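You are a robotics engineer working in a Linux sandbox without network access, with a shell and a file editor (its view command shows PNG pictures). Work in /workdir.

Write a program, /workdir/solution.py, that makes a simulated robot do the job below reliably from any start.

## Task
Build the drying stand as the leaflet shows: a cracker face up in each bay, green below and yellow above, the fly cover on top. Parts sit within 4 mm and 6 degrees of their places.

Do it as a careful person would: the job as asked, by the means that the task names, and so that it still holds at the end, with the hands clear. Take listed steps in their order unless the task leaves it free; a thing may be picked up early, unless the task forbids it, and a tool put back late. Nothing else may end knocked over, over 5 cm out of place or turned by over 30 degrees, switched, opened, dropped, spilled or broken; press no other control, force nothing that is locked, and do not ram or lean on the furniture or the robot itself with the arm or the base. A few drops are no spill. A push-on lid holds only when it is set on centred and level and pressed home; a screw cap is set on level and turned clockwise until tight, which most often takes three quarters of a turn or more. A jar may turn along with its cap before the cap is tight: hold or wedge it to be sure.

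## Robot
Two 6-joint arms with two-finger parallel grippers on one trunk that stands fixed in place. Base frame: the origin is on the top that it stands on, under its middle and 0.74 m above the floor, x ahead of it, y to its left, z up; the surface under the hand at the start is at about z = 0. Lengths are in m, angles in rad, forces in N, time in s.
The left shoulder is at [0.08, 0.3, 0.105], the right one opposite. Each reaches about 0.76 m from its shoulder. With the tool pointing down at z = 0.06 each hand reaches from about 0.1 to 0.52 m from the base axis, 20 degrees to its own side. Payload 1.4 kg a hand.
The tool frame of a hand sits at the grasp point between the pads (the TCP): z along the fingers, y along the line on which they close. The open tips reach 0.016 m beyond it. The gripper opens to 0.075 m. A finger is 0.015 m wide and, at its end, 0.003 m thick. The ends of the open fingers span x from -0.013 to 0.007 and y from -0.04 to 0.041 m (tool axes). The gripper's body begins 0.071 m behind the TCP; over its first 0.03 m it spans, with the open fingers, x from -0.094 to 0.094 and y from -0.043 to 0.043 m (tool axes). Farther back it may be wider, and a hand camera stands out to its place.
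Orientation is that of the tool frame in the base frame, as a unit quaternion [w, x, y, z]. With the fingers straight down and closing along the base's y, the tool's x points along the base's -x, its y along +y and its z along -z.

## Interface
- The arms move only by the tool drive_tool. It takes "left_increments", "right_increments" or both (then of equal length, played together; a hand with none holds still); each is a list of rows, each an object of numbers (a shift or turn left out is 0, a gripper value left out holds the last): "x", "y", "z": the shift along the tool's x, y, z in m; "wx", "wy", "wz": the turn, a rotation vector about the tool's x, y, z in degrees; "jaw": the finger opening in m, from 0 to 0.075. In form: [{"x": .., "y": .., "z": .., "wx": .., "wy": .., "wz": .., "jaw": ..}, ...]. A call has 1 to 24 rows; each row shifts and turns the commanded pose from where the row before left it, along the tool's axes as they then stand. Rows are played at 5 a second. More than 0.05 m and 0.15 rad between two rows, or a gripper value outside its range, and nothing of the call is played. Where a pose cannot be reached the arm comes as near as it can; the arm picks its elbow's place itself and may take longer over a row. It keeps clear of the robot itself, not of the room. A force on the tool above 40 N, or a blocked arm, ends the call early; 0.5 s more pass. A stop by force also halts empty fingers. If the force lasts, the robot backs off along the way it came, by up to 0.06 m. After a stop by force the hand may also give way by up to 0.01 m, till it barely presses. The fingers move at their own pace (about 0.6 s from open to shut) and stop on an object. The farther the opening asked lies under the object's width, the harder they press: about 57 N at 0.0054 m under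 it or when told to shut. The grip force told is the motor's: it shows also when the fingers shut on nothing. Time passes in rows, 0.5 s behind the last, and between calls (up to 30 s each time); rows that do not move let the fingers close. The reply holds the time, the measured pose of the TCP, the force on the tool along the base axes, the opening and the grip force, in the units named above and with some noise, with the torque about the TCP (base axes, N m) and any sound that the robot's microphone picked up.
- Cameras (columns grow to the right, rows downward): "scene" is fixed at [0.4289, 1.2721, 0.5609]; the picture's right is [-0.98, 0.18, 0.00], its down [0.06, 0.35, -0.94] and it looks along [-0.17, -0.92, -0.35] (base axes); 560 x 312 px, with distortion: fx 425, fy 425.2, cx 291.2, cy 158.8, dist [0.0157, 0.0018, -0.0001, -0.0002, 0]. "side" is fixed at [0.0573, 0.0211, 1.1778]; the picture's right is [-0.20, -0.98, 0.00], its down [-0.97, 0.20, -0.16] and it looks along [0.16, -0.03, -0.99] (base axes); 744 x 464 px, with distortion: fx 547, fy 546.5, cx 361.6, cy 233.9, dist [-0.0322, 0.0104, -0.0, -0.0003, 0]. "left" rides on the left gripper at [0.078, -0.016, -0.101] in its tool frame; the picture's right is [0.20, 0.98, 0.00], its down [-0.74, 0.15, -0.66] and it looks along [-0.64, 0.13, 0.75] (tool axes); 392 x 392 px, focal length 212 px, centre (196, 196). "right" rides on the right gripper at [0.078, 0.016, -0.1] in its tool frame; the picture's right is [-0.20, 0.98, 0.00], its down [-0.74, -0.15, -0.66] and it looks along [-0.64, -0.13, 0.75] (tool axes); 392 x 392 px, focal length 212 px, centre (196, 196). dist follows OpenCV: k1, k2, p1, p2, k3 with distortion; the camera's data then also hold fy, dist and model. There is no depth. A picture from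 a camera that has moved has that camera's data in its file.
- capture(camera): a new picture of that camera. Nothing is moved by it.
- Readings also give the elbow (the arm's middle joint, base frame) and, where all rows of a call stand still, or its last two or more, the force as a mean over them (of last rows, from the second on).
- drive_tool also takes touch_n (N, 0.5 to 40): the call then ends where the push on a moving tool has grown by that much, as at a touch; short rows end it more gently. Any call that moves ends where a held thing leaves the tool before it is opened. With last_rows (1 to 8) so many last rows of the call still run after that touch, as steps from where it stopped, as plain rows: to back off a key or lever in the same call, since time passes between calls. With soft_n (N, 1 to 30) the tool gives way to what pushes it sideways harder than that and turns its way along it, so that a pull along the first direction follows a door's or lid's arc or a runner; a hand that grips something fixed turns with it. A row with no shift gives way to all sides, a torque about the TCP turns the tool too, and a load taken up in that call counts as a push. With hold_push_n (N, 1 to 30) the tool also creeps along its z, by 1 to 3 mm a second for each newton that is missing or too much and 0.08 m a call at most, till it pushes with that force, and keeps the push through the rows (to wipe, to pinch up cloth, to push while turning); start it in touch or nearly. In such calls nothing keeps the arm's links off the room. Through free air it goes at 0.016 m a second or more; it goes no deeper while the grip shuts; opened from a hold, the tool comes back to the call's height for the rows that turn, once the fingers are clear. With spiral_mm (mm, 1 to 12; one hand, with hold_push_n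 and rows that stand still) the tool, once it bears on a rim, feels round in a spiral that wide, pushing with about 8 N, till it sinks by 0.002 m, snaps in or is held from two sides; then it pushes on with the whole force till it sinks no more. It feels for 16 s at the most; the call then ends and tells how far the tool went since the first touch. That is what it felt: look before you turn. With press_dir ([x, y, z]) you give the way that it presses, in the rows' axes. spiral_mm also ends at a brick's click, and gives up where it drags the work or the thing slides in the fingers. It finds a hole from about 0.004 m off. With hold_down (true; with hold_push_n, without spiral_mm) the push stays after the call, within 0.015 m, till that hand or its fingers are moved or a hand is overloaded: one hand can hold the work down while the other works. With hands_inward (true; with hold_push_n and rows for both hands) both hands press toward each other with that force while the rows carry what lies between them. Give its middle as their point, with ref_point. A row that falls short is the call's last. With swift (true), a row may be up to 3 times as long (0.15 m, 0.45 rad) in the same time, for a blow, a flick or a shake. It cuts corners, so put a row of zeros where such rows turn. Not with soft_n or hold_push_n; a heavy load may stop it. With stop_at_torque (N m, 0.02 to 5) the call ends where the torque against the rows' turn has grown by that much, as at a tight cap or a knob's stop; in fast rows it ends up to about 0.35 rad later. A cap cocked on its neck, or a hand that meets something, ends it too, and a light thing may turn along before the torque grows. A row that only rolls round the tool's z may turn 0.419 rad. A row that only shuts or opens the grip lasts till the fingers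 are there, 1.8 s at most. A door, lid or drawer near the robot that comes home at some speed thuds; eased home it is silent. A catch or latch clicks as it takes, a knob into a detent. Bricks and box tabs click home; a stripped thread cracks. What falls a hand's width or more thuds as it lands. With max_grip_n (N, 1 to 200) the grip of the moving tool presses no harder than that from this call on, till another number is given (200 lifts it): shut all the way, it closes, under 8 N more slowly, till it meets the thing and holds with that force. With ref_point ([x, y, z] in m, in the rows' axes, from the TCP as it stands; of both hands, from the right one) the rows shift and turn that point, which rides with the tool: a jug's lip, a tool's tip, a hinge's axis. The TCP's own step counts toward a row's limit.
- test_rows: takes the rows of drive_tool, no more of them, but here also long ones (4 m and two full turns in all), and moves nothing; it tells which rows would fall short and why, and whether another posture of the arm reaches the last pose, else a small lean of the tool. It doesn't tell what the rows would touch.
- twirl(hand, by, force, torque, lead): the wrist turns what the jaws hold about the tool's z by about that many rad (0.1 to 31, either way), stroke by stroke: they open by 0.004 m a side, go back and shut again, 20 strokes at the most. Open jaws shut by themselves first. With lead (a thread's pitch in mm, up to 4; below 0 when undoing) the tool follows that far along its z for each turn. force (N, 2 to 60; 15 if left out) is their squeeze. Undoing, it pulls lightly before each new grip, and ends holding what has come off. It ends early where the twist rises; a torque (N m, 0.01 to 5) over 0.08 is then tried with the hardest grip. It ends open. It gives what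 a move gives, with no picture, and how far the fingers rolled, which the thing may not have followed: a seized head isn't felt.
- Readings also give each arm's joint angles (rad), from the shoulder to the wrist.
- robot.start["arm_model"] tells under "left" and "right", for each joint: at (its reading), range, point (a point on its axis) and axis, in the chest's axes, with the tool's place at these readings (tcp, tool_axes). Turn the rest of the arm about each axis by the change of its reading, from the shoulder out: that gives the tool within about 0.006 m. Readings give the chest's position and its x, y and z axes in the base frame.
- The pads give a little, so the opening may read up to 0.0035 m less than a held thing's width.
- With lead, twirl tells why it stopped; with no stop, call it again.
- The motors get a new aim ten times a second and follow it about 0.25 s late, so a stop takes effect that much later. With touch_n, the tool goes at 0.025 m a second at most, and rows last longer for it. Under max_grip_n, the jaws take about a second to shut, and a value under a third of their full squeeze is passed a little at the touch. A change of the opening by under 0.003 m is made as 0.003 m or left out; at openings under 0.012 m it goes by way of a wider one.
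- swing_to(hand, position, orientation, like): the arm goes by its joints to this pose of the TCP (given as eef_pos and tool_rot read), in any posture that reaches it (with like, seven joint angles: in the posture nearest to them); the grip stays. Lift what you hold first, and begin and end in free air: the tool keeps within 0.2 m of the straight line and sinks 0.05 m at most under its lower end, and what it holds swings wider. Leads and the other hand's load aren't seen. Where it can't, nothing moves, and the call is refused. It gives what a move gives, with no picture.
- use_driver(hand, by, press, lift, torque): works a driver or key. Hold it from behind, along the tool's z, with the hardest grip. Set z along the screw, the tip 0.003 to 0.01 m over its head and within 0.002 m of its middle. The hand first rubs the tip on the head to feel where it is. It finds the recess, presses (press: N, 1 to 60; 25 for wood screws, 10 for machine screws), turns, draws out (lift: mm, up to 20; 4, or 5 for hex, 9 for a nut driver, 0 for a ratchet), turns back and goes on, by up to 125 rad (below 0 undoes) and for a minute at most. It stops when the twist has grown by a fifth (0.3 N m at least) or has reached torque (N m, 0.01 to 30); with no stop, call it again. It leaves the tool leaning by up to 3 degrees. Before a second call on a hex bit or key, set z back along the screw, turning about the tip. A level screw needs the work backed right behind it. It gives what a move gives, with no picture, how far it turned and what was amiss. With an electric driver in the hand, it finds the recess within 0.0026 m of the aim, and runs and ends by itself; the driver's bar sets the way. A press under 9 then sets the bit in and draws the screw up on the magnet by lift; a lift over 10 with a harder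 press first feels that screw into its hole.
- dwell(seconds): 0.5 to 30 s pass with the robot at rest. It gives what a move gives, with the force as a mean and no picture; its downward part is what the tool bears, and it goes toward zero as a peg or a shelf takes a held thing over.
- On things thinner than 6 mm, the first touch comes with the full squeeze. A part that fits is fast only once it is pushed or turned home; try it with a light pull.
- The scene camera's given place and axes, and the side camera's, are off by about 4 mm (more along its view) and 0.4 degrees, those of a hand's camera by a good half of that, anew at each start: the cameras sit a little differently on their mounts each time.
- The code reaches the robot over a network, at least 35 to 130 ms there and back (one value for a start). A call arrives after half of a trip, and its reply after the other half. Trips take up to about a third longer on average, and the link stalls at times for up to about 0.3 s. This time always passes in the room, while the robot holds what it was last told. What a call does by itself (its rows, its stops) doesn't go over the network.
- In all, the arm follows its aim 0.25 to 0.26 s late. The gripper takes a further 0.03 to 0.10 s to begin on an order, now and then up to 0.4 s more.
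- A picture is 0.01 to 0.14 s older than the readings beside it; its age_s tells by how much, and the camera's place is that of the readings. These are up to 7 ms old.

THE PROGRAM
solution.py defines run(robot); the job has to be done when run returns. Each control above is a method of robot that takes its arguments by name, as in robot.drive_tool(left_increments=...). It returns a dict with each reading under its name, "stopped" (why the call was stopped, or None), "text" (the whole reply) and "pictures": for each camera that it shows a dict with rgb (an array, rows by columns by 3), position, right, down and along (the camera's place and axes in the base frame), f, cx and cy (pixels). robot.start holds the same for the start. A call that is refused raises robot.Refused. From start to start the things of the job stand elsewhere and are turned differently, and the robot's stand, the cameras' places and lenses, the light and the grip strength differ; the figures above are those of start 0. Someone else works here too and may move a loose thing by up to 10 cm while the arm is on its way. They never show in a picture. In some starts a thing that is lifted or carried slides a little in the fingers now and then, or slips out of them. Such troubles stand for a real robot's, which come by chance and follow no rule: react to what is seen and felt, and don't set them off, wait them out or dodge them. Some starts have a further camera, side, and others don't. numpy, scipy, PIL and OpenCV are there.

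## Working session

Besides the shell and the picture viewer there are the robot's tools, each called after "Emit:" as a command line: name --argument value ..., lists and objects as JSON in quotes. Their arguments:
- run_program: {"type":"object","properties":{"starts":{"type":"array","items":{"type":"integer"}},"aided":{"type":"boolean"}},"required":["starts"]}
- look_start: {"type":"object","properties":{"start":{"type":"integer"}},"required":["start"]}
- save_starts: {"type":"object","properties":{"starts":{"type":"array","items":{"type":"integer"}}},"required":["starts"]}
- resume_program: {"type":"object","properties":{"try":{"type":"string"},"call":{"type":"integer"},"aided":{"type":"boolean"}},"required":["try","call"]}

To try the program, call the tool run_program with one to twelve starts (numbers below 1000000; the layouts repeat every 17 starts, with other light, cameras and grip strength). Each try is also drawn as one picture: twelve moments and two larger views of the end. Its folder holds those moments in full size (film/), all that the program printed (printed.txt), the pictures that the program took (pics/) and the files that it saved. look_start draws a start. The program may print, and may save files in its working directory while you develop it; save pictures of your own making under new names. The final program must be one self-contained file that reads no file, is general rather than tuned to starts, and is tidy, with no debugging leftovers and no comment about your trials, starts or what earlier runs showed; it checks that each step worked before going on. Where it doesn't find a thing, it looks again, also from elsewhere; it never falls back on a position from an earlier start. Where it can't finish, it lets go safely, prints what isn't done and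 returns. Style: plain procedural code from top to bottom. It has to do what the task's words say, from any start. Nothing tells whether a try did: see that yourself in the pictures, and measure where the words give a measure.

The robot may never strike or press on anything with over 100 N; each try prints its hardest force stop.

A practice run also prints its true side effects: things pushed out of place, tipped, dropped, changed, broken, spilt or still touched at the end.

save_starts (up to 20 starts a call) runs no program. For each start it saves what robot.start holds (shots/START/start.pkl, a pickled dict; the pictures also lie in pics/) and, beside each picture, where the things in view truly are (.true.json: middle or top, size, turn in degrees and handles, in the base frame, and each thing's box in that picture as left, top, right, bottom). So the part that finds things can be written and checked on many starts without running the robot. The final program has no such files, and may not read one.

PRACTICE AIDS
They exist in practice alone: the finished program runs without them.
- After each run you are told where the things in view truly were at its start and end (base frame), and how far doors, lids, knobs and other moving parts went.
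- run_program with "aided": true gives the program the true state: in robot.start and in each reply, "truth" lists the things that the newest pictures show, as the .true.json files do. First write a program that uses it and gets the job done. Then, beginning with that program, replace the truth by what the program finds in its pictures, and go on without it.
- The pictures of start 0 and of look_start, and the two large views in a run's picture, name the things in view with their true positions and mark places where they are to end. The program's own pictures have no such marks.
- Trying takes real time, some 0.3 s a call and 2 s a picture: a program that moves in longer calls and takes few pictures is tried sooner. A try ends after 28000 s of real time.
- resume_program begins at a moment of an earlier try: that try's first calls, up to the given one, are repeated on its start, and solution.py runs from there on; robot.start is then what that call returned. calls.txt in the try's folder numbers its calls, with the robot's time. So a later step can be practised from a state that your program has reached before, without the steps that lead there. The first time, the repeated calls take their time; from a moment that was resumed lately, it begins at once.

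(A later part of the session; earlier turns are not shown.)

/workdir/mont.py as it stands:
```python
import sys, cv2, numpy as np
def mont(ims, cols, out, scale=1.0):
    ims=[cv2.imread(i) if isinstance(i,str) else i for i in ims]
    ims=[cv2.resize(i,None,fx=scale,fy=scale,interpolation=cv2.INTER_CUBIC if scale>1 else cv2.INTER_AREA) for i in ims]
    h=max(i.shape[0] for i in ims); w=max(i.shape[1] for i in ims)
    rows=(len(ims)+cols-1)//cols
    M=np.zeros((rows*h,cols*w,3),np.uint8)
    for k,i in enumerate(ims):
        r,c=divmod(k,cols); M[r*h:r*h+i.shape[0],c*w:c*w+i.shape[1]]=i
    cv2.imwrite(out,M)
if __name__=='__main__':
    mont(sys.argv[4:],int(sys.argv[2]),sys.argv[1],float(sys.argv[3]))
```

```bash
cd /workdir && cat src/d_find.py
```

```text
# ---------------------------------------------------------------------------------- finding

# Postures from which the hand cameras overlook the top between them.
SURVEY = {
    "left": [(0.7, 0.2, 1.5, 1.4, 0.9, -1.5), (-0.3, 0.1, 1.8, 1.0, 1.0, -1.9), (-0.8, 0.3, 1.3, 0.8, 0.8, -1.9),
             (-1.4, -0.2, 1.7, 1.4, -0.5, 1.8), (-0.8, -0.5, 2.0, 1.4, -0.9, 1.8), (0.0, -0.3, 1.6, 1.4, -0.3, 1.4),
             (0.5, -0.8, 2.3, 1.4, -0.3, 1.9)],
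    "right": [(0.2, 0.3, 1.6, 1.2, 1.2, -1.8), (0.3, -0.1, 1.9, 1.3, 1.2, -1.6), (1.2, -0.1, 1.7, 1.3, 0.7, -1.8),
              (0.2, 0.3, 1.3, 1.4, -0.8, 1.7), (-0.2, -0.3, 1.7, 1.4, -0.1, 1.6), (-0.3, -1.0, 2.2, 1.4, -0.8, 1.9)],
}
CRACKERS = ("green", "yellow")
POSTS = [f"post {i}" for i in range(4)]
LOOSE = ["holder", "purple", "red", "board", "cover"] + [f"{colour} {i}" for colour in CRACKERS for i in range(3)]


def trackable():
    return [name for name in in_sight() if kind_of(name) not in ("leaflet", "trunk")]


def look(hand):
    """Takes a picture and learns from it."""
    view = capture(hand)
    absorb(view, trackable())
    return view


def matched(name, views):
    """How much of a part's outline the pictures showed, and what share of it was where the belief has it."""
    lengths, shares = np.reshape([view["verdict"][name] for view in views if name in view["verdict"]], (-1, 2)).T
    return lengths.sum(), lengths @ shares / max(lengths.sum(), 1e-6)


def examine(name, cameras, allowances, axes=np.eye(4), least=0.35):
    """Measures a part anew, allowing for the least unseen motion that explains the pictures; False if it is gone."""
    views, before, trials = [capture(hand) for hand in cameras], snapshot(), []
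    for sigma in allowances:
        restore(before)
        loosen(name, sigma, axes)
        for view in views:
            absorb(view, trackable())
        trials.append((*matched(name, views), snapshot()))
        if trials[-1][1] > 0.9:
            break
    enough = max(share for _, share, _ in trials) - (0.08 if len(views) > 1 else 0.2)
    length, share, state = next(trial for trial in trials if trial[1] > enough)
    restore(state)
    parts[name]["doubt"] = 99 * (length > 10 and share < least)
    return not lost(name)


def survey(scatter):
    """Takes pictures all over the top, from postures scattered by so many radians."""
    views = []
    for hand in HANDS:
        for q in SURVEY[hand]:
            q = np.clip(q + scatter * session["random"].normal(size=6), LOWEST + 0.08, HIGHEST - 0.08)
            if gaps(hand, q, arms[hand]["jaw"], surroundings(hand)).min() > CLEAR and travel(hand, q):
                views.append(look(hand))
        park(hand)
    return views


def resting_pose(pose):
    """How a cracker lies at this spot: on the top, on the board, or propped on the board's edge."""
    spot = shift(*pose[:2, 3])
    if "board" not in parts:
        return spot
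    board = where("board")
    local = moved(inverse(board), spot[:3, 3])[:2]
    outward = board[:2, :2] @ (local - np.clip(local, *np.outer((-1, 1), SHAPES["board"][0]["half"][:2])))
    if norm(outward) < 0.5 * MM:
        return spot @ shift(z=BOARD_TOP)
    if norm(outward) > CRACKER_RADIUS + MM:
        return spot
    slope = np.arctan2(BOARD_TOP, CRACKER_RADIUS + norm(outward) - MM)
    return (spot @ shift(z=CRACKER_RADIUS * np.sin(slope)) @ turn(Z, np.arctan2(outward[Y], outward[X]))
            @ turn(Y, slope))


def try_pose(name, pose, sigma, views, on=None):
    """Supposes a part to be near this pose, and keeps it there if the pictures bear that out."""
    before = snapshot()
    if name in parts and kind_of(name) in OBLONG and (inverse(where(name)) @ pose)[X, X] < 0:
        pose = pose @ turn(Z, np.pi)
    note_part(name, on, pose, sigma)
    if name == "holder" and POSTS[0] not in parts:
        for post, x in zip(POSTS, HOLDER_HOLES):
            note_part(post, name, pose @ shift(x, 0, HOLDER_FLOOR), spread(0.3, 0, 0.5, 0))
    for view in views:
        absorb(view, family(name))
    least = LEAST_SHARE.get(kind_of(name), 0.7) + 0.08
    witnesses = sum(length > 10 and share > least for length, share in (matched(name, [view]) for view in views))
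    if witnesses >= 2 and matched(name, views)[1] > least:
        parts[name]["doubt"] = 0
        return True
    restore(before)
    return False


def look_for(name, views):
    """Finds a loose part in the pictures."""
    kind = kind_of(name)
    twins = [where(other)[:2, 3] for other in parts if kind_of(other) == kind and other != name]
    for score, pose in candidates(PLANS[kind], views, count=8 if kind in CRACKERS else 3):
        if score < 0.3 or any(norm(pose[:2, 3] - twin) < 0.04 for twin in twins):
            continue
        if kind in CRACKERS:
            if try_pose(name, resting_pose(pose), spread(6, 1, 1, 0), views):
                note_part(name, None, resting_pose(where(name)), spread(2, 0.5, 0.5, 0))
                return True
        elif try_pose(name, pose, spread(6, 0, 0, 3), views):
            return True
    return False


def find_base(views):
    """Finds the base in single pictures; seen from many postures, it also tells the errors of both arms."""
    found = [(*candidates(PLANS["base"], [view], count=1)[0], view) for view in views]
    found.sort(key=lambda entry: -entry[0])
    return any(try_pose("base", pose, spread(30, 0, 0, 8), [view for _, _, view in found[i:] + found[:i]])
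               for i, (_, pose, _) in enumerate(found[:3]))


def map_room(views):
    """Replaces the cautious first bounds by what the pictures show around the work."""
    crackers = np.array([where(name)[:2, 3] for name in parts if kind_of(name) in CRACKERS])
    session["clutter"] = cKDTree(find_clutter(views, crackers))
    score, leaflet = candidates(PLANS["leaflet"], views, count=1)[0]
    if score > 0.6:
        note_part("leaflet 0", None, leaflet @ turn(Y, -LEAFLET_SLOPE))
        note_part("leaflet 1", None, leaflet @ shift(-0.02, 0.72) @ turn(Y, -LEAFLET_SLOPE))
        note_part("wall 0", None, leaflet @ shift(0.165))
        note_part("unexplored", None, leaflet @ shift(-0.6, 1.72))
    else:
        del parts["unexplored"]


def widen_room():
    """The wall on the right is no nearer than any frame reaches."""
    reach = min(moved(where(name), part_balls(name)[:, :3])[:, Y].min() for name in ("purple", "red"))
    note_part("wall 1", None, shift(y=min(where("wall 1")[Y, 3], reach - 0.025)) @ turn(Z, -np.pi / 2))


def find_everything():
    """Looks over the top until all parts are found; gives those that are not."""
    views, missing = [], ["base"]
    for scatter in (0, 0.15, 0.25):
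        views += survey(scatter)
        if "base" in parts or find_base(views):
            missing = [name for name in LOOSE if name not in parts and not look_for(name, views) and name != "board"]
        if not missing:
            map_room(views)
            widen_room()
            break
    return missing


def nudges(name, *sizes):
    """How a part may have been pushed along what it stands on, by about so many mm; a post leans instead."""
    if kind_of(name) == "post":
        return [spread(min(size, 1.5), 0, 0.6 * size, 0) for size in sizes]
    return [spread(size, 0, 0, 0.35 * size * (kind_of(name) in OBLONG)) for size in sizes]


def search(name, haunts=()):
    """Looks for a lost part: at its haunts (what it is on there, and its pose), near them, then all over the top."""
    last, views = where(name), []
    haunts = [*haunts, (parts[name]["on"], last)]
    for hand in HANDS:
        park(hand)
    note_part("haze", None, shift(*last[:2, 3]))
    note_part(name, None, shift(z=-1.0) @ last)
    for attempt in range(6):
        if attempt < 4:
            spot = haunts[-1 - attempt % len(haunts)][1]
            points = spot[:3, 3] * [1, 1, 0] + session["random"].normal(size=(30, 3)) * [0.05, 0.05, 0] + [0, 0, 0.02]
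            for hand in HANDS:
                if go_to_view(hand, points, 0.3, 65, [view["pose"][:3, 3] for view in views]):
                    views.append(look(hand))
                park(hand)
        else:
            views += survey(0.15 * (attempt - 4))
        found = any(try_pose(name, pose, *nudges(name, size), views, on) for size in (2, 8) for on, pose in haunts)
        if found or (kind_of(name) in PLANS and look_for(name, views)):
            del parts["haze"]
            widen_room()
            return True
    return False
```

```bash
cd /workdir && cat src/e_handle.py
```

```text
# ---------------------------------------------------------------------------------- choosing a grasp

FRAME_GRIP = dict(points=[(0, 42.25, 6, 0), (0, -42.25, 6, 0)], width=7.5, openings=(26,), force=40, spins=2, symmetry=2)
CRACKER_GRIP = dict(points=[(0, 0, 2.5, 2)], width=55, openings=(62, 68, 75), force=5, spins=24, symmetry=24)

# How each kind of part is held. points: where the fingertips' lowest corner goes, and how far leaning fingers reach
# past that; width: what lies between them; openings: those to come and go with (all mm); force: the squeeze (N);
# spins: from how many sides it can be taken; symmetry: in how many turns it fits its seat.
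GRIPS = {"purple": FRAME_GRIP, "red": FRAME_GRIP, "green": CRACKER_GRIP, "yellow": CRACKER_GRIP,
         "post": dict(points=[(0, 0, 62, 8)], width=14.2, openings=(30, 40), force=30, spins=24, symmetry=24),
         "cover": dict(points=[(0, 0, 33, 9)], width=24, openings=(48,), force=25, spins=24, symmetry=2)}
LEANS = np.arange(-60, 46, 7.5) * DEG

# How far above its seat a part first comes near what takes it (m).
ENTRY = {"post": 0.02, "purple": 0.079, "red": 0.024, "green": 0.012, "yellow": 0.012, "cover": 0.004}


def grasp_pose(kind, point, lean, spin):
    """The tool's pose in the frame of the part."""
    sine = np.sin(lean)
    return (turn(Z, 2 * np.pi * spin / GRIPS[kind]["spins"]) @ shift(*np.array(point[:3]) * MM)
            @ shift(-point[3] * sine * MM, 0, (6.5 - 5 * abs(sine)) * abs(sine) * MM) @ DOWN @ turn(Y, lean)
            @ shift((5 * sine - 0.5) * MM, 0, -16 * MM))


def rate_stance(hand, name, pose, grasp, around, least_gap, margin):
    """The hand with its fingers round a part at this pose, and what that costs; None if it does not fit there."""
    q = motor_angles(hand, pose @ grasp, margin)
    if q is None or motor_angles(hand, shift(z=0.03) @ pose @ grasp, 0.6 * margin) is None:
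        return None
    options = [(np.exp(-gap / (5 * MM)).sum(), jaw) for jaw in np.array(GRIPS[kind_of(name)]["openings"]) * MM
               for gap in [np.append(gaps(hand, q, jaw, around), body_gap(hand, q, jaw) + 4 * MM)]
               if gap.min() > least_gap]
    if not options:
        return None
    crowding, jaw = min(options)
    strain = np.exp(-np.minimum(q - LOWEST, HIGHEST - q) / 0.12).sum()
    setbacks = sum(2 * np.exp(-(sweep(q, bad) / 0.1) ** 2) for arm, bad in session["failures"] if arm == hand)
    return dict(hand=hand, name=name, pose=pose, grasp=grasp, q=q, jaw=jaw, around=around, least_gap=least_gap,
                cost=crowding + strain + setbacks)


def stances(name, pose):
    """The ways in which either hand could have its fingers round a part at this pose."""
    grip, found = GRIPS[kind_of(name)], []
    for hand in HANDS:
        around = surroundings(hand, [RESTING], **{name: pose})
        for point, lean, spin in product(grip["points"], LEANS, range(grip["spins"])):
            stance = rate_stance(hand, name, pose, grasp_pose(kind_of(name), point, lean, spin), around, 0.8 * MM, 0.08)
            if stance:
                hold = (hand, point, lean, spin % (grip["spins"] // grip["symmetry"]))
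                found.append(dict(stance, hold=hold, cost=stance["cost"] + 0.6 * lean ** 2))
    return found


def airiness(stance):
    """The gap that the hand gains by rising straight up, with the part and without. Notes that "headroom"."""
    if "headroom" not in stance:
        hand, name, jaw = stance["hand"], stance["name"], stance["jaw"]
        loaded = dict(surroundings(hand, [RESTING], **{name: None}), load=load_balls(name, inverse(stance["grasp"])))
        stance.update(headroom=0, airiness=0)
        for height in np.arange(0.015, 0.15, 0.01):
            q = motor_angles(hand, shift(z=height) @ stance["pose"] @ stance["grasp"], 0.03)
            gap = -1 if q is None else gaps(hand, q, jaw, stance["around"]).min()
            if gap < stance["least_gap"] or stance["airiness"] > CLEAR:
                break
            gap = min(gap, gaps(hand, q, jaw, loaded).min())
            if height > 0.03 and gap > stance["airiness"] - 0.5 * MM:
                stance.update(headroom=height, airiness=min(gap, 0.4 * height))
    return stance["airiness"]


def airiest(options, needs=(CLEAR, 9 * MM, 5 * MM)):
    """The cheapest of the options (a cost, then stances) that leave the hand room to come and go; None if none do."""
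    for need, (_, *chosen) in product(needs, sorted(options, key=lambda option: option[0])):
        if all(airiness(stance) > need for stance in chosen):
            return chosen
    return None


def best_pair(takes, leaves):
    """The best stances to take a part and to leave it with one and the same hold; None if there are none."""
    return airiest([(take["cost"] + leave["cost"] + 0.3 * sweep(take["q"], leave["q"]), take, leave)
                    for take in takes for leave in leaves if take["hold"] == leave["hold"]])


def leaving_stance(hand, name, pose):
    """The best stance to leave a part at this pose, as it now sits in the hand; None if there is none."""
    around, grasp, count = surroundings(hand, [RESTING], **{name: pose}), between(name, hand), GRIPS[kind_of(name)]["symmetry"]
    options = [rate_stance(hand, name, pose @ turn(Z, 2 * np.pi * i / count), grasp, around, -1.5 * MM, 0.03)
               for i in range(count)]
    chosen = airiest([(stance["cost"] + 0.3 * sweep(stance["q"], arms[hand]["q"]), stance) for stance in options if stance],
                     (CLEAR - 2 * MM, 7 * MM, 3 * MM))
    return chosen and chosen[0]


def free_spots(name, near):
    """Poses on the bare top at which the part would lie well clear of all else, the nearest first."""
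    random, spots = session["random"], []
    around = surroundings("left", **{name: None, "table": None})
    for x, y, angle in random.uniform((0.1, -0.6, 0), (0.5, 0.45, np.pi), (1500, 3)):
        pose = shift(x, y) @ turn(Z, angle)
        balls = load_balls(name, pose)[::3]
        room = min(distances(balls, around).min(), session["clutter"].query(balls[:, :3])[0].min() - 0.02)
        if room > 0.018:
            spots.append((norm(pose[:3, 3] - near) - 3 * min(room, 0.04), pose))
    taken = []
    for _, pose in sorted(spots, key=lambda spot: spot[0]):
        if all(norm(untwist(inverse(pose) @ other) * [1, 1, 1, 0, 0, 0.05]) > 0.06 for other in taken):
            taken.append(pose)
    return taken[:15]


def plan_move(names, goal):
    """A stance to take one of the parts, and None if it can go straight to the goal, or else a spot on the way."""
    takes = [stance for name in names for stance in stances(name, where(name))]
    leaves = stances(names[0], goal)
    pair = best_pair(takes, leaves)
    if pair:
        return pair[0], None
    for name in names:
        own = [take for take in takes if take["name"] == name]
        for spot in free_spots(name, (where(name)[:3, 3] + goal[:3, 3]) / 2 * [0.8, 1, 0]) if own and leaves else []:
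            halfway = stances(name, spot)
            pair = best_pair(own, halfway)
            if pair and best_pair(halfway, leaves):
                return pair[0], spot
    return None, None


# ---------------------------------------------------------------------------------- handling

def set_jaw(hand, opening, force=200):
    rows = [{"jaw": float(opening)}, {}]
    take_readings(session["robot"].drive_tool(**{hand + "_increments": rows}, max_grip_n=force))


def glide(hand, tool, stride=0.015):
    """Moves the tool along a straight line to this true pose."""
    start = where(hand)
    step = untwist(inverse(start) @ tool)
    count = int(norm(step[:3]) / 0.012) + 1
    stations = [motor_angles(hand, start @ twist(step * (i + 1) / count), -0.03) for i in range(count)]
    return all(q is not None for q in stations) and drive(hand, stations, stride)


def rise(hand, height):
    """Lifts the tool straight up to this height, slowly at first."""
    gain = height - where(hand)[Z, 3]
    return (gain < 0.02 or glide(hand, shift(z=0.012) @ where(hand), 0.006)) and glide(
        hand, shift(z=height - where(hand)[Z, 3]) @ where(hand))


def offsets(points, pose, target):
    """How far the farthest of these points is beside its target, and how far the lowest is above it."""
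    error = moved(pose, points) - moved(target, points)
    return norm(error[:, :2]).max(), error[:, Z].min()


def steer(hand, tool, points, tolerance, tries=5):
    """Glides to a pose, and corrects what friction leaves until the points (tool frame) are near; False if blocked."""
    for attempt in range(tries):
        if not glide(hand, tool):
            return False
        beside, above = offsets(points, where(hand), tool)
        if beside < tolerance and abs(above) < tolerance + 0.7 * MM:
            break
        if attempt and above > 4.5 * MM:
            return False
    return True


def holding(hand, name):
    return abs(arms[hand]["jaw"] - (GRIPS[kind_of(name)]["width"] - 1) * MM) < 3.5 * MM


def check_hold(hand, name, cameras, slip):
    """Measures how the part sits in the hand, where it may have slid by some mm or more; False if it is gone."""
    turning = 0.25 * DEG if kind_of(name) in CRACKERS else DEG
    sliding = np.array([MM, 0.3 * MM, MM, 0.3 * turning, turning, 0.3 * turning])
    seen = examine(name, cameras, [size * sliding for size in (slip, 3, 9)], between(name, hand))
    return holding(hand, name) and (seen or len(cameras) == 1)


def take(stance, wary):
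    """Picks the part up and lifts it into free air; False if that did not work out."""
    hand, name, grasp, jaw, room = (stance[key] for key in ("hand", "name", "grasp", "jaw", "headroom"))
    tips, above = np.array([[0, -jaw / 2, 0.016], [0, jaw / 2, 0.016]]), shift(z=room) @ stance["pose"] @ grasp
    if gaps(hand, arms[hand]["q"], jaw, surroundings(hand)).min() < 6 * MM and not park(hand):
        return False
    set_jaw(hand, jaw)
    if not (park(OTHER[hand]) and travel(hand, motor_angles(hand, above, -1))):
        return False
    loosen(name, *nudges(name, 1.5))
    for height, tolerance in ((max(room - 0.025, 0.024), 3 * MM), (0.014, 1.5 * MM), (0, 1 * MM), (None, None)):
        if not examine(name, [hand], nudges(name, 0), least=0.47 if wary else 0.25):
            break
        if height is None:
            set_jaw(hand, 0, GRIPS[kind_of(name)]["force"])
            if holding(hand, name):
                centring = shift(y=-(inverse(where(hand)) @ where(name) @ grasp)[Y, 3])
                note_part(name, hand, where(hand) @ centring @ between(hand, name))
                return rise(hand, above[Z, 3] + 3 * MM) and check_hold(hand, name, [hand], 1.2)
            set_jaw(hand, jaw)
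            parts[name]["doubt"] = 99
        elif not steer(hand, shift(z=height) @ where(name) @ grasp, tips, tolerance):
            break
    rise(hand, above[Z, 3])
    return False


def lower(hand, name, seat, on, cameras):
    """Lowers the held part to its seat in steps, measuring after each; False if it is caught on the way, or gone."""
    points, entry = KEY_POINTS[kind_of(name)], ENTRY[kind_of(name)] if on else 0.004
    heights = [entry + 0.012, entry + 0.004, *np.linspace(entry, 0.5 * MM, int(entry / 0.008) + 2)[1:]]
    for height in heights:
        target = shift(z=height) @ where(on) @ seat
        tries = 6 if height > entry else 2 if entry > 0.015 else 4
        if not steer(hand, target @ between(name, hand), moved(between(hand, name), points), 0.8 * MM, tries):
            return False
        if on:
            loosen("base", spread(0.2, 0, 0, 0.05))
        if not check_hold(hand, name, cameras, 0.2) or offsets(points, where(name), target)[1] > 4 * MM:
            return False
    return True


def let_go(hand, name, opening, on, height):
    """Opens the fingers, and notes the part as lying level at this height."""
    pose = where(name)
    set_jaw(hand, opening)
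    level = shift(*pose[:2, 3], height) @ turn(Z, np.arctan2(pose[Y, X], pose[X, X]))
    note_part(name, on, level, spread(2.5, 0.3, 0.3, 0) if kind_of(name) in CRACKERS
              else spread(1.5, 2, 1, kind_of(name) in OBLONG))


def leave(hand, name, on, pose):
    """Carries the held part to a pose on the part `on` or on the top, lowers it there and lets go."""
    stance, other = leaving_stance(hand, name, pose), OTHER[hand]
    if stance is None or not park(other):
        return False
    seat, above = inverse(where(on)) @ stance["pose"], shift(z=stance["headroom"]) @ stance["pose"] @ stance["grasp"]
    postures = [motor_angles(hand, above, -1), stance["q"]]
    if not travel(hand, postures[0], 0.025) or not holding(hand, name):
        return False
    outline = load_balls(name, shift(z=ENTRY[kind_of(name)] / 2) @ stance["pose"])[:, :3]
    eye = stance["pose"] @ stance["grasp"] @ between(hand, "camera " + hand)
    cameras = [other, hand] if go_to_view(other, outline, 0.24, 40, [eye[:3, 3]], postures) else [hand]
    for _ in range(2):
        if not check_hold(hand, name, cameras, 1.5) or (on and lost("base")):
            return False
        lowered = lower(hand, name, seat, on, cameras)
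        if lowered:
            let_go(hand, name, stance["jaw"], on, pose[Z, 3])
        rise(hand, above[Z, 3] + 3 * MM)
        if lowered:
            examine(name, cameras, nudges(name, 0, 6) + [spread(4, 6, 4, 2)])
            return True
    session["failures"].append((hand, stance["q"]))
    return False


def set_down(hand, name):
    """Lowers the held part onto whatever lies under it, and lets go."""
    tool, around, jaw, drop = where(hand), surroundings(hand), arms[hand]["jaw"], 0
    for deeper in np.arange(0.003, 0.4, 0.003):
        q = motor_angles(hand, shift(z=-deeper) @ tool, 0)
        if q is None or gaps(hand, q, jaw, around).min() < 0:
            break
        drop = deeper
    glide(hand, shift(z=-drop) @ tool, 0.01)
    set_jaw(hand, min(GRIPS[kind_of(name)]["openings"]) * MM)
    note_part(name, None, where(name))
    rise(hand, tool[Z, 3])
```

```bash
cd /workdir && cat src/f_job.py; cat dbg.py; cat mk.py; cat st.py; cat t9.py t10.py; cat both.sh
```

```text
# ---------------------------------------------------------------------------------- the job

def in_place(name, seat, strict):
    """Whether a part sits in its seat. Those that nothing centres are held to less, if strict, for the cameras' sake."""
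    error = inverse(seat) @ where(name)
    angle = np.hypot(np.arccos(min(error[Z, Z], 1)), np.arcsin(error[Y, X]) * (kind_of(name) in OBLONG))
    middle = KEY_POINTS[kind_of(name)].mean(0)
    limit = 2.2 if strict and kind_of(name) in (*CRACKERS, "cover") else 3.4
    return not lost(name) and norm(moved(error, middle) - middle) < limit * MM and angle < 4.5 * DEG


def relocate(name, haunts):
    """Finds a part again if it is lost; False if it stays so."""
    if lost(name) and parts[name]["on"] == "holder":
        search("holder")
    return not lost(name) or search(name, haunts)


def carry(stance, places):
    """Takes a part to the first of the places (what it is on there, and its pose) that will have it, or else back."""
    hand, name = stance["hand"], stance["name"]
    home = (parts[name]["on"], stance["pose"])
    if not take(stance, wary=len(session["failures"]) < 3):
        session["failures"].append((hand, stance["q"]))
    for on, pose in places + [home]:
        if name in held_by(hand) and holding(hand, name):
            leave(hand, name, on, pose)
    if name in held_by(hand) and holding(hand, name):
        for spot in free_spots(name, where(name)[:3, 3] * [1, 1, 0]):
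            if not holding(hand, name) or leave(hand, name, None, spot):
                break
        else:
            set_down(hand, name)
    if name in held_by(hand):
        note_part(name, None, where(name))
        parts[name]["doubt"] = 99
    return [home] + places[:1]


def install(names, on, seat):
    """Brings one of the parts to the seat on the part `on` and checks it there; gives its name, or None."""
    session["failures"], haunts = [], []
    for attempt in range(10):
        if not relocate("base", []):
            return None
        names = [name for name in names if relocate(name, haunts * (len(names) == 1))]
        for name in names:
            if in_place(name, where(on) @ seat, strict=attempt < 4):
                note_part(name, on, where(name), nudges(name, 1)[0])
                return name
        stance, spot = plan_move(names, where(on) @ seat) if names else (None, None)
        if stance is None:
            return None
        haunts = carry(stance, [(None, spot)] if spot is not None else [(on, where(on) @ seat)] * 2)
        if parts[stance["name"]]["on"] != haunts[0][0] or lost(stance["name"]):
            names = [stance["name"]]
    return None


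def inspect(names):
    """Measures the parts afresh from above, with the fingers out of the way."""
    points, eyes = np.concatenate([load_balls(name, where(name))[:, :3] for name in names]), []
    for hand in sorted(HANDS, key=lambda hand: -sweep(arms[hand]["q"], RESTING)):
        if park(OTHER[hand]) and go_to_view(hand, points, 0.24, 65, eyes):
            eyes.append(look(hand)["pose"][:3, 3])


def build_layer(kind, on, seats):
    """Fills the seats with parts of one kind, and sets right those that are found to be off."""
    placed = [None] * len(seats)
    for strict in (True, True, False):
        for i, seat in enumerate(seats):
            spare = [name for name in parts if kind_of(name) == kind and name not in placed]
            if placed[i] is None or not in_place(placed[i], where(on) @ seat, True):
                placed[i] = install([placed[i]] if placed[i] else spare, on, seat)
            if placed[i] is None:
                return False
        inspect(placed)
        if all(in_place(name, where(on) @ seat, strict) for name, seat in zip(placed, seats)):
            return True
    return False


def layers():
    """The leaflet's steps in their order: the kind of part, what it goes on, and its seats there."""
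    holes = [shift(x * MM, y * MM, POST_FOOT) for x, y in HOLES]
    yield "post", "base", sorted(holes, key=lambda hole: -(where("base") @ hole)[X, 3])
    for frame, colour in (("purple", "green"), ("red", "yellow")):
        yield frame, "base", [shift(z=LEDGE[frame])]
        bays = [shift(*between(frame, "base")[:2, 3] / 2) @ shift(x * MM, 0, NET) for x in BAYS]
        yield colour, frame, sorted(bays, key=lambda bay: (where(frame) @ bay)[Y, 3])
    yield "cover", "red", [shift(*between("red", "base")[:2, 3] / 2, FRAME_TOP)]


def build():
    """Does the job; gives what is left undone, or None."""
    for hand in HANDS:
        tool = where(hand)
        for share in (0.5, 1):
            glide(hand, shift(z=share * (0.19 - tool[Z, 3])) @ tool @ turn(Y, -25 * DEG * share), 0.03)
        set_jaw(hand, 4 * MM)
        park(hand)
    missing = find_everything()
    if missing:
        return "nothing is built, since these were not found: " + ", ".join(missing)
    for kind, on, seats in layers():
        if not build_layer(kind, on, seats):
            return f"the {kind} layer is not complete, and those above it are missing"
    return None


def run(robot):
    begin(robot)
    try:
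        undone = build()
    except robot.Refused as refusal:
        undone = f"the stand is unfinished, since a move was refused ({refusal})"
    for hand in HANDS:
        for name in held_by(hand):
            set_down(hand, name)
        park(hand)
    print(f"Not done: {undone}." if undone else "The drying stand is built.")
import time as _time, pickle as _pickle, traceback as _tb, os as _os
_KIND={'drying stand base':'base','bamboo post':'post','purple net frame':'purple','red net frame':'red','small green cracker':'green','small yellow cracker':'yellow','white fly cover':'cover','post holder':'holder','cracker board':'board'}
_MID={'base':14,'post':63.5,'purple':8,'red':8,'green':6,'yellow':6,'cover':26,'holder':10,'board':4}
_D=dict(n=0,calls=0,truth=[],t=0,focus=None,base=None,log=None,views=[],seen={})
def _log(*a):
    _D['log'].write('%d t%.0f '%(_D['calls'],_D['t'])+' '.join(str(x) for x in a)+'\n'); _D['log'].flush()
def _v(x,k=1000,f='%.1f'): return '('+','.join(f%(a*k) for a in x)+')'
class _R:
    def __init__(s,r): s.r=r; s.start=r.start
    def drive_tool(s,**k):
        r=s.r.drive_tool(**k); _D['calls']+=1; _D['t']=r['t']; _D['last']=r
        if r['stopped']: _log('STOPPED',r['stopped'])
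        for line in r['text'].split('\n'):
            if 'sound' in line.lower() or 'heard' in line.lower(): _log('SOUND',line)
        return r
    def capture(s,camera):
        r=s.r.capture(camera=camera); _D['calls']+=1; _D['truth']=r.get('truth',[]); _D['pic']=r['pictures'][camera]
        for t in _D['truth']:
            if t['name']=='drying stand base': _D['base']=t
        return r
def _truth(n):
    k=kind_of(n); opts=[t for t in _D['truth'] if _KIND.get(t['name'])==k]
    if not opts or not _D['base'] or 'base' not in parts: return ''
    B=where('base'); yaw=np.arctan2(B[1,0],B[0,0]); d=(_D['base']['yaw']*DEG-yaw+np.pi/2)%np.pi-np.pi/2
    M=shift(*_D['base']['centre'][:2])@turn(Z,d)@shift(*-B[:2,3])
    T=M@where(n); c=moved(T,np.array([0,0,_MID[k]*MM])); t=min(opts,key=lambda t:norm(c-t['centre']))
    return 'truth%s err%s tilt %.1f/%d'%(t['centre'],_v(c-t['centre']),np.arccos(min(1,T[2,2]))/DEG,t['tilt'])+(' yaw%.1f'%((np.arctan2(T[1,0],T[0,0])/DEG-t['yaw']+90)%180-90) if k in('purple','red','cover') else '')
_capture=capture
def capture(hand):
    state=_pickle.dumps((belief,slots,parts,arms,{k:v for k,v in session.items() if k!='robot'}))
    view=_capture(hand); _D['n']+=1; view['n']=_D['n']; view['rgb']=_D['pic']['rgb']; _D['views'].append(view)
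    _pickle.dump((state,_D['pic'],hand,_D['focus'],_D['truth']),open('s%03d.pkl'%_D['n'],'wb'))
    for t in _D['truth']:
        if t['name'] in _KIND and _KIND[t['name']] not in('post','green','yellow'):
            old=_D['seen'].get(t['name']); k=_KIND[t['name']]
            if old is not None and k in parts and parts[k]['on'] not in HANDS and norm(np.array(old['centre'])-t['centre'])>0.004 and _D['focus']!=k: _log('TRUTH MOVED',k,old['centre'],old['yaw'],t['centre'],t['yaw'])
            _D['seen'][t['name']]=t
    return view
def _report(tag,n,before,views):
    msg='%s %s'%(tag,' '.join('%d%s'%(v['n'],v['camera'][7]) for v in views))
    if before is not None:
        d=untwist(inverse(before)@where(n))
        msg+=' %s %s d%s r%s %s%s'%(n,' '.join('%d/%.2f'%v['verdict'][n] if n in v['verdict'] else '-' for v in views),_v(before[:3,:3]@d[:3]),_v(before[:3,:3]@d[3:],1/DEG),_truth(n),' JUMP' if norm(d[:3])>0.003 or norm(d[3:])>3*DEG else '')
    low=['%s %d/%.2f'%(m,*v['verdict'][m]) for v in views for m in v['verdict'] if v['verdict'][m][0]>10 and v['verdict'][m][1]<0.4]
    _log(msg+(' low '+','.join(low) if low else ''))
    for view in views:
      if trackable():
        now=dict(arms); arms.update(view['arms']); e=outlines(view,trackable()); arms.update(now)
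        im=cv2.resize(np.ascontiguousarray(view['rgb'][...,::-1]),None,fx=2,fy=2,interpolation=cv2.INTER_CUBIC)
        for p in e['px']:
            x,y=(p*2+0.5).round().astype(int); im[y:y+2,x:x+2]=(255,255,0)
        cv2.putText(im,str(view['n']),(5,30),0,1,(0,0,255),2); cv2.imwrite('o%03d.jpg'%view['n'],im,[1,80])
_look=look
def look(hand):
    n=_D['focus']; before=where(n) if n in parts else None; _D['views']=[]
    view=_look(hand); _report('look',n,before,[view]); return view
_examine=examine
def examine(name,*a,**k):
    before=where(name); _D['views']=[]
    r=_examine(name,*a,**k); _report('exam' if r else 'exam GONE',name,before,_D['views']); return r
_glide=glide
def glide(hand,tool,*a,**k):
    b=where(hand); ok=_glide(hand,tool,*a,**k); T=where(hand); r=untwist(inverse(tool)@T)
    _log('  glide',hand[0],'by',_v(tool[:3,3]-b[:3,3]),'err',_v(T[:3,3]-tool[:3,3]),_v(tool[:3,:3]@r[3:],1/DEG,'%.2f'),'F',_v(arms[hand]['force'],1,'%.0f'),'jaw %.1f'%(arms[hand]['jaw']*1e3),'' if ok else 'FAILED')
    return ok
def _wrap(name,show=lambda *a,**k:'',res=lambda r:r):
    f=globals()[name]
    def g(*a,**k):
        s=show(*a,**k); t=_time.process_time()
        if name in('take','leave','search','install'): _log('>>',name,s)
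        r=f(*a,**k); _log('<<',name,s,'->',res(r),'cpu%.1f'%(_time.process_time()-t)); return r
    globals()[name]=g
def _st(s,*a):
    _D['focus']=a[0] if a else s['name']
    return '%s %s lean%.0f spin%d jaw%.0f room%.0f q%s'%(s['name'],s['hand'],s['hold'][2]/DEG,s['spin'],s['jaw']*1e3,s['headroom']*1e3,_v(s['q'],1))
_wrap('take',_st); _wrap('leave',_st); _wrap('search',lambda n,*a:n); _wrap('install',lambda n,*a:n)
_wrap('travel',lambda h,q,*a:h[0]+_v(q,1)); _wrap('plan_move',res=lambda r:r and r[-1]); _wrap('misplacement',lambda n,*a:n,lambda r:_v(r,1))
_wrap('set_jaw',lambda h,o,*a:'%s %.0f'%(h[0],o*1e3),lambda r:' '.join('%.1f/%.0fN'%(arms[h]['jaw']*1e3,_D['last'][h+'_finger_force']) for h in HANDS))
_wrap('find_everything'); _wrap('look_for',lambda n,*a:n)
_run=run
def run(robot):
    _D['log']=open('log.txt','w'); t=_time.time()
    try: _run(_R(robot))
    except Exception: _log(_tb.format_exc()); print(_tb.format_exc()[-900:])
    print('real %.0f s, cpu %.0f s, %d looks'%(_time.time()-t,_time.process_time(),_D['n']))
import sys,glob
src=''.join(open(f).read() for f in sorted(glob.glob('src/*.py')))
for extra in sys.argv[1:]:
    src+='\n\n'+open(extra).read()
open('solution.py','w').write(src)
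exec(open('/workdir/off.py').read())
def state(run,n):
    st,pic,hand,focus,truth=pickle.load(open(f'/workdir/runs/{run}/s{n:03d}.pkl','rb'))
    for a,b in zip((belief,slots,parts,arms,session),pickle.loads(st)): a.clear(); a.update(b)
    class R:
        def capture(s,camera): return dict(pictures={camera:pic})
    session['robot']=R()
    return pic,hand,focus,truth
def truth_frame(truth,base_t):
    B=where('base'); yaw=np.arctan2(B[1,0],B[0,0]); d=(base_t['yaw']*DEG-yaw+np.pi/2)%np.pi-np.pi/2
    return shift(*base_t['centre'][:2])@turn(Z,d)@shift(*-B[:2,3])
def load_survey(run):
    views=[]; truth={}
    for n in range(1,40):
        pic,hand,focus,tr=state(run,n)
        if 'base' in parts: break
        view=capture(hand); view['rgb']=pic['rgb']; absorb(view,[]); views.append(view); keep=n
        for t in tr: truth[t['name'],tuple(t['centre'])]=t
    state(run,keep)
    for h in HANDS: arms[h]=dict(arms[h],q=RESTING.copy(),jaw=0.004)
    return views,truth
exec(open('off.py').read())
import copy
for n in map(int,sys.argv[1:]):
    views,tr=load(n); t=time.time()
    for v in views: absorb(v,[])
    survey=lambda s: views if s==0 else []
    print('==',n,find_everything(),round(time.time()-t,1))
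    print(errors(tr))
    for h in HANDS:
        arms[h]['q']=np.array([0,0.8,1.5,0.6,0,0]); T,S=pose_and_slope(h); p=moved(T,np.array([0,0,0.016])); J=np.hstack([np.eye(3),np.cross(np.eye(3),p).T])@S
        print(h,'tip sigma',np.sqrt(np.diag(J@belief['P']@J.T))*1000,'cam',estimate('camera '+h)[:3]*1000,np.sqrt(np.diag(belief['P'])[slots['camera '+h]])[:3]*1000,end=' ')
        arms[h]['q']=RESTING.copy()
    print()
    pickle.dump((belief,slots,parts,arms,{k:v for k,v in session.items() if k!='robot'}),open(f'v/state{n}.pkl','wb'))
exec(open('off.py').read()); exec(open('fake.py').read())
def restore_state(n):
    st=pickle.load(open(f'v/state{n}.pkl','rb'))
    for a,b in zip((belief,slots,parts,arms,session),st): a.clear(); a.update(b)
def desc(s): return 'j%.0f h%.0f c%.1f'%(s['jaw']*1e3,s['headroom']*1e3,s['cost'])
if __name__=='__main__':
  for n in map(int,sys.argv[1:]):
    restore_state(n); done=[]; print('==',n)
    for kind,on,seat in steps():
        names=[m for m in parts if kind_of(m)==kind and m not in done]
        while True:
            t=time.time(); plan=plan_move(names,where(on)@seat)
            if plan is None:
                print('  NO PLAN',kind,[len(both_hands(m,where(m))) for m in names],len(both_hands(names[0],where(on)@seat))); name=names[0]; note_part(name,on,where(on)@seat); break
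            a,b,direct=plan; name=a['name']; names=[name]
            turned=b['pose']@turn(Z,2*np.pi*(b['spin']-a['spin'])/GRIPS[kind]['spins'])
            print('  %s %s l%.0f %s > %s %s %.0fs'%(name,a['hand'][0],a['hold'][2]/DEG,desc(a),desc(b),'' if direct else 'RELAY %s'%turned[:2,3],time.time()-t),end=';')
            note_part(name,on if direct else None,turned)
            if direct: break
        done.append(name)
    print()
#!/bin/bash
# usage: both.sh script a b c ... ; splits args over two processes
s=$1; shift; a=(); b=(); i=0
for x in "$@"; do if (( i++ % 2 )); then b+=($x); else a+=($x); fi; done
python3 $s ${a[@]} > v/a.txt 2>&1 & python3 $s ${b[@]} > v/b.txt 2>&1; wait; cat v/a.txt v/b.txt
```

```bash
cd /workdir && cat off.py; echo ------; cat fake.py; echo -----; cat lib.py; ls v | head -50; ls runs
```

```text
exec(open('/workdir/lib.py').read())
from mont import mont
KIND={'drying stand base':'base','bamboo post':'post','purple net frame':'purple','red net frame':'red','small green cracker':'green','small yellow cracker':'yellow','white fly cover':'cover','post holder':'holder','stand leaflet':'leaflet','cracker board':'board'}
def load(n,run='006'):
    d=pickle.load(open(f'/workdir/runs/{run}_start{n}/survey.pkl','rb'))
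    begin(Stub(d['start']))
    views=[dict(develop(v['pic']),camera='camera '+v['camera'].replace('camera','').strip(),arms=v['arms'],rgb=v['pic']['rgb']) for v in d['views']]
    for h in HANDS: arms[h]=dict(arms[h],q=RESTING.copy(),jaw=0.004)
    tr={}
    for t in d['truth']:
        if t['name'] in KIND: tr[KIND[t['name']],tuple(t['centre'])]=t
    return views,tr
MID={'base':14,'post':63.5,'purple':8,'red':8,'green':6,'yellow':6,'cover':26,'holder':10,'board':4}
def errors(tr):
    out=[]; off=0
    for n in parts:
        k=kind_of(n)
        if k not in MID: continue
        T=where(n); c=moved(T,np.array([0,0,MID[k]*MM]))
        opts=[t for (kk,_),t in tr.items() if kk==k]
        if not opts: continue
        t=min(opts,key=lambda t:norm(c-t['centre']))
        e=(c-t['centre'])*1000-off*(k!='base'); off=e*[1,1,0] if k=='base' else off; dy=(np.arctan2(T[1,0],T[0,0])/DEG-t['yaw']+90*(k!='board'))%180-90
        out.append('%s(%.0f,%.0f,%.0f'%(n,*e)+(' y%.1f)'%dy if k not in('post','green','yellow') else ' t%.0f/%d)'%(np.arccos(min(1,T[2,2]))/DEG,t['tilt'])))
    return ' '.join(out)
def overlay(view,names=None,scale=2):
    now=dict(arms); arms.update(view['arms'])
    names=names or [n for n in in_sight() if kind_of(n) in MID]
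    e=outlines(view,names); arms.update(now)
    im=cv2.resize(np.ascontiguousarray(view['rgb'][...,::-1]),None,fx=scale,fy=scale,interpolation=cv2.INTER_CUBIC)
    if len(e['px']):
        off,sure=match(view,e,np.full(len(e['px']),2.5))
        for p,o,s in zip(e['px'],off,sure):
            x,y=((p+0.5)*scale-0.5).round().astype(int); im[y,x]=(0,255,0) if s>0.3 and abs(o)<1.3 else (255,255,0)
            if scale>2: im[y:y+2,x:x+2]=im[y,x]
    return im
------
class Fake:
    """kinematic stand-in: moves exactly, no pictures"""
    def __init__(s,start):
        s.start=start; s.calls=0; s.rows=0
        s.T={}; s.jaw={}
        for h in HANDS:
            w,*a=start[h+'_tool_rot']; s.T[h]=twist([*start[h+'_eef_pos'],*(2*np.arctan2(norm(a),w)*np.array(a)/norm(a))]); s.jaw[h]=0.075
    def reply(s):
        from scipy.spatial.transform import Rotation as R
        r=dict(stopped=None,text='')
        for h in HANDS:
            x,y,z,w=R.from_matrix(s.T[h][:3,:3]).as_quat()
            r.update({h+'_eef_pos':s.T[h][:3,3],h+'_tool_rot':[w,x,y,z],h+'_gripper_width':s.jaw[h],h+'_ft_force':[0,0,0]})
        return r
    def drive_tool(s,**k):
        s.calls+=1
        for h in HANDS:
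            for r in k.get(h+'_increments',[]):
                s.rows+=1
                s.T[h]=s.T[h]@twist([r.get(a,0) for a in 'xyz']+[r.get('w'+a,0)*DEG for a in 'xyz']); s.jaw[h]=r.get('jaw',s.jaw[h])
        return s.reply()
-----
import os
os.environ['OMP_NUM_THREADS']=os.environ['OPENBLAS_NUM_THREADS']='1'
import glob as _g, pickle, time, json, sys
for _f in sorted(_g.glob('/workdir/src/*.py')):
    exec(compile(open(_f).read(),_f,'exec'))
np.set_printoptions(precision=3,suppress=True,linewidth=200)
class Stub:
    def __init__(s,start): s.start=start
a.png
a.txt
b.png
b.txt
c.png
clut22.pkl
clut23.pkl
clut24.pkl
clut26.pkl
clut29.pkl
clut30.pkl
clut31.pkl
clut32.pkl
clut37.pkl
m.png
self.pkl
state0.pkl
state10.pkl
state11.pkl
state13.pkl
state15.pkl
state2.pkl
state3.pkl
state6.pkl
state8.pkl
takes.txt
top.pkl
002_start0
003_start0
004_start1
004_start12
004_start4
004_start7
005_start3
006_start0
006_start10
006_start11
006_start13
006_start15
006_start2
006_start3
006_start6
006_start8
007_start0
008_start18
008_start19
008_start21
008_start27
009_start22
009_start23
009_start24
009_start25
009_start26
009_start28
009_start29
009_start30
009_start31
009_start32
009_start33
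009_start37
010_start32
011_start0
```

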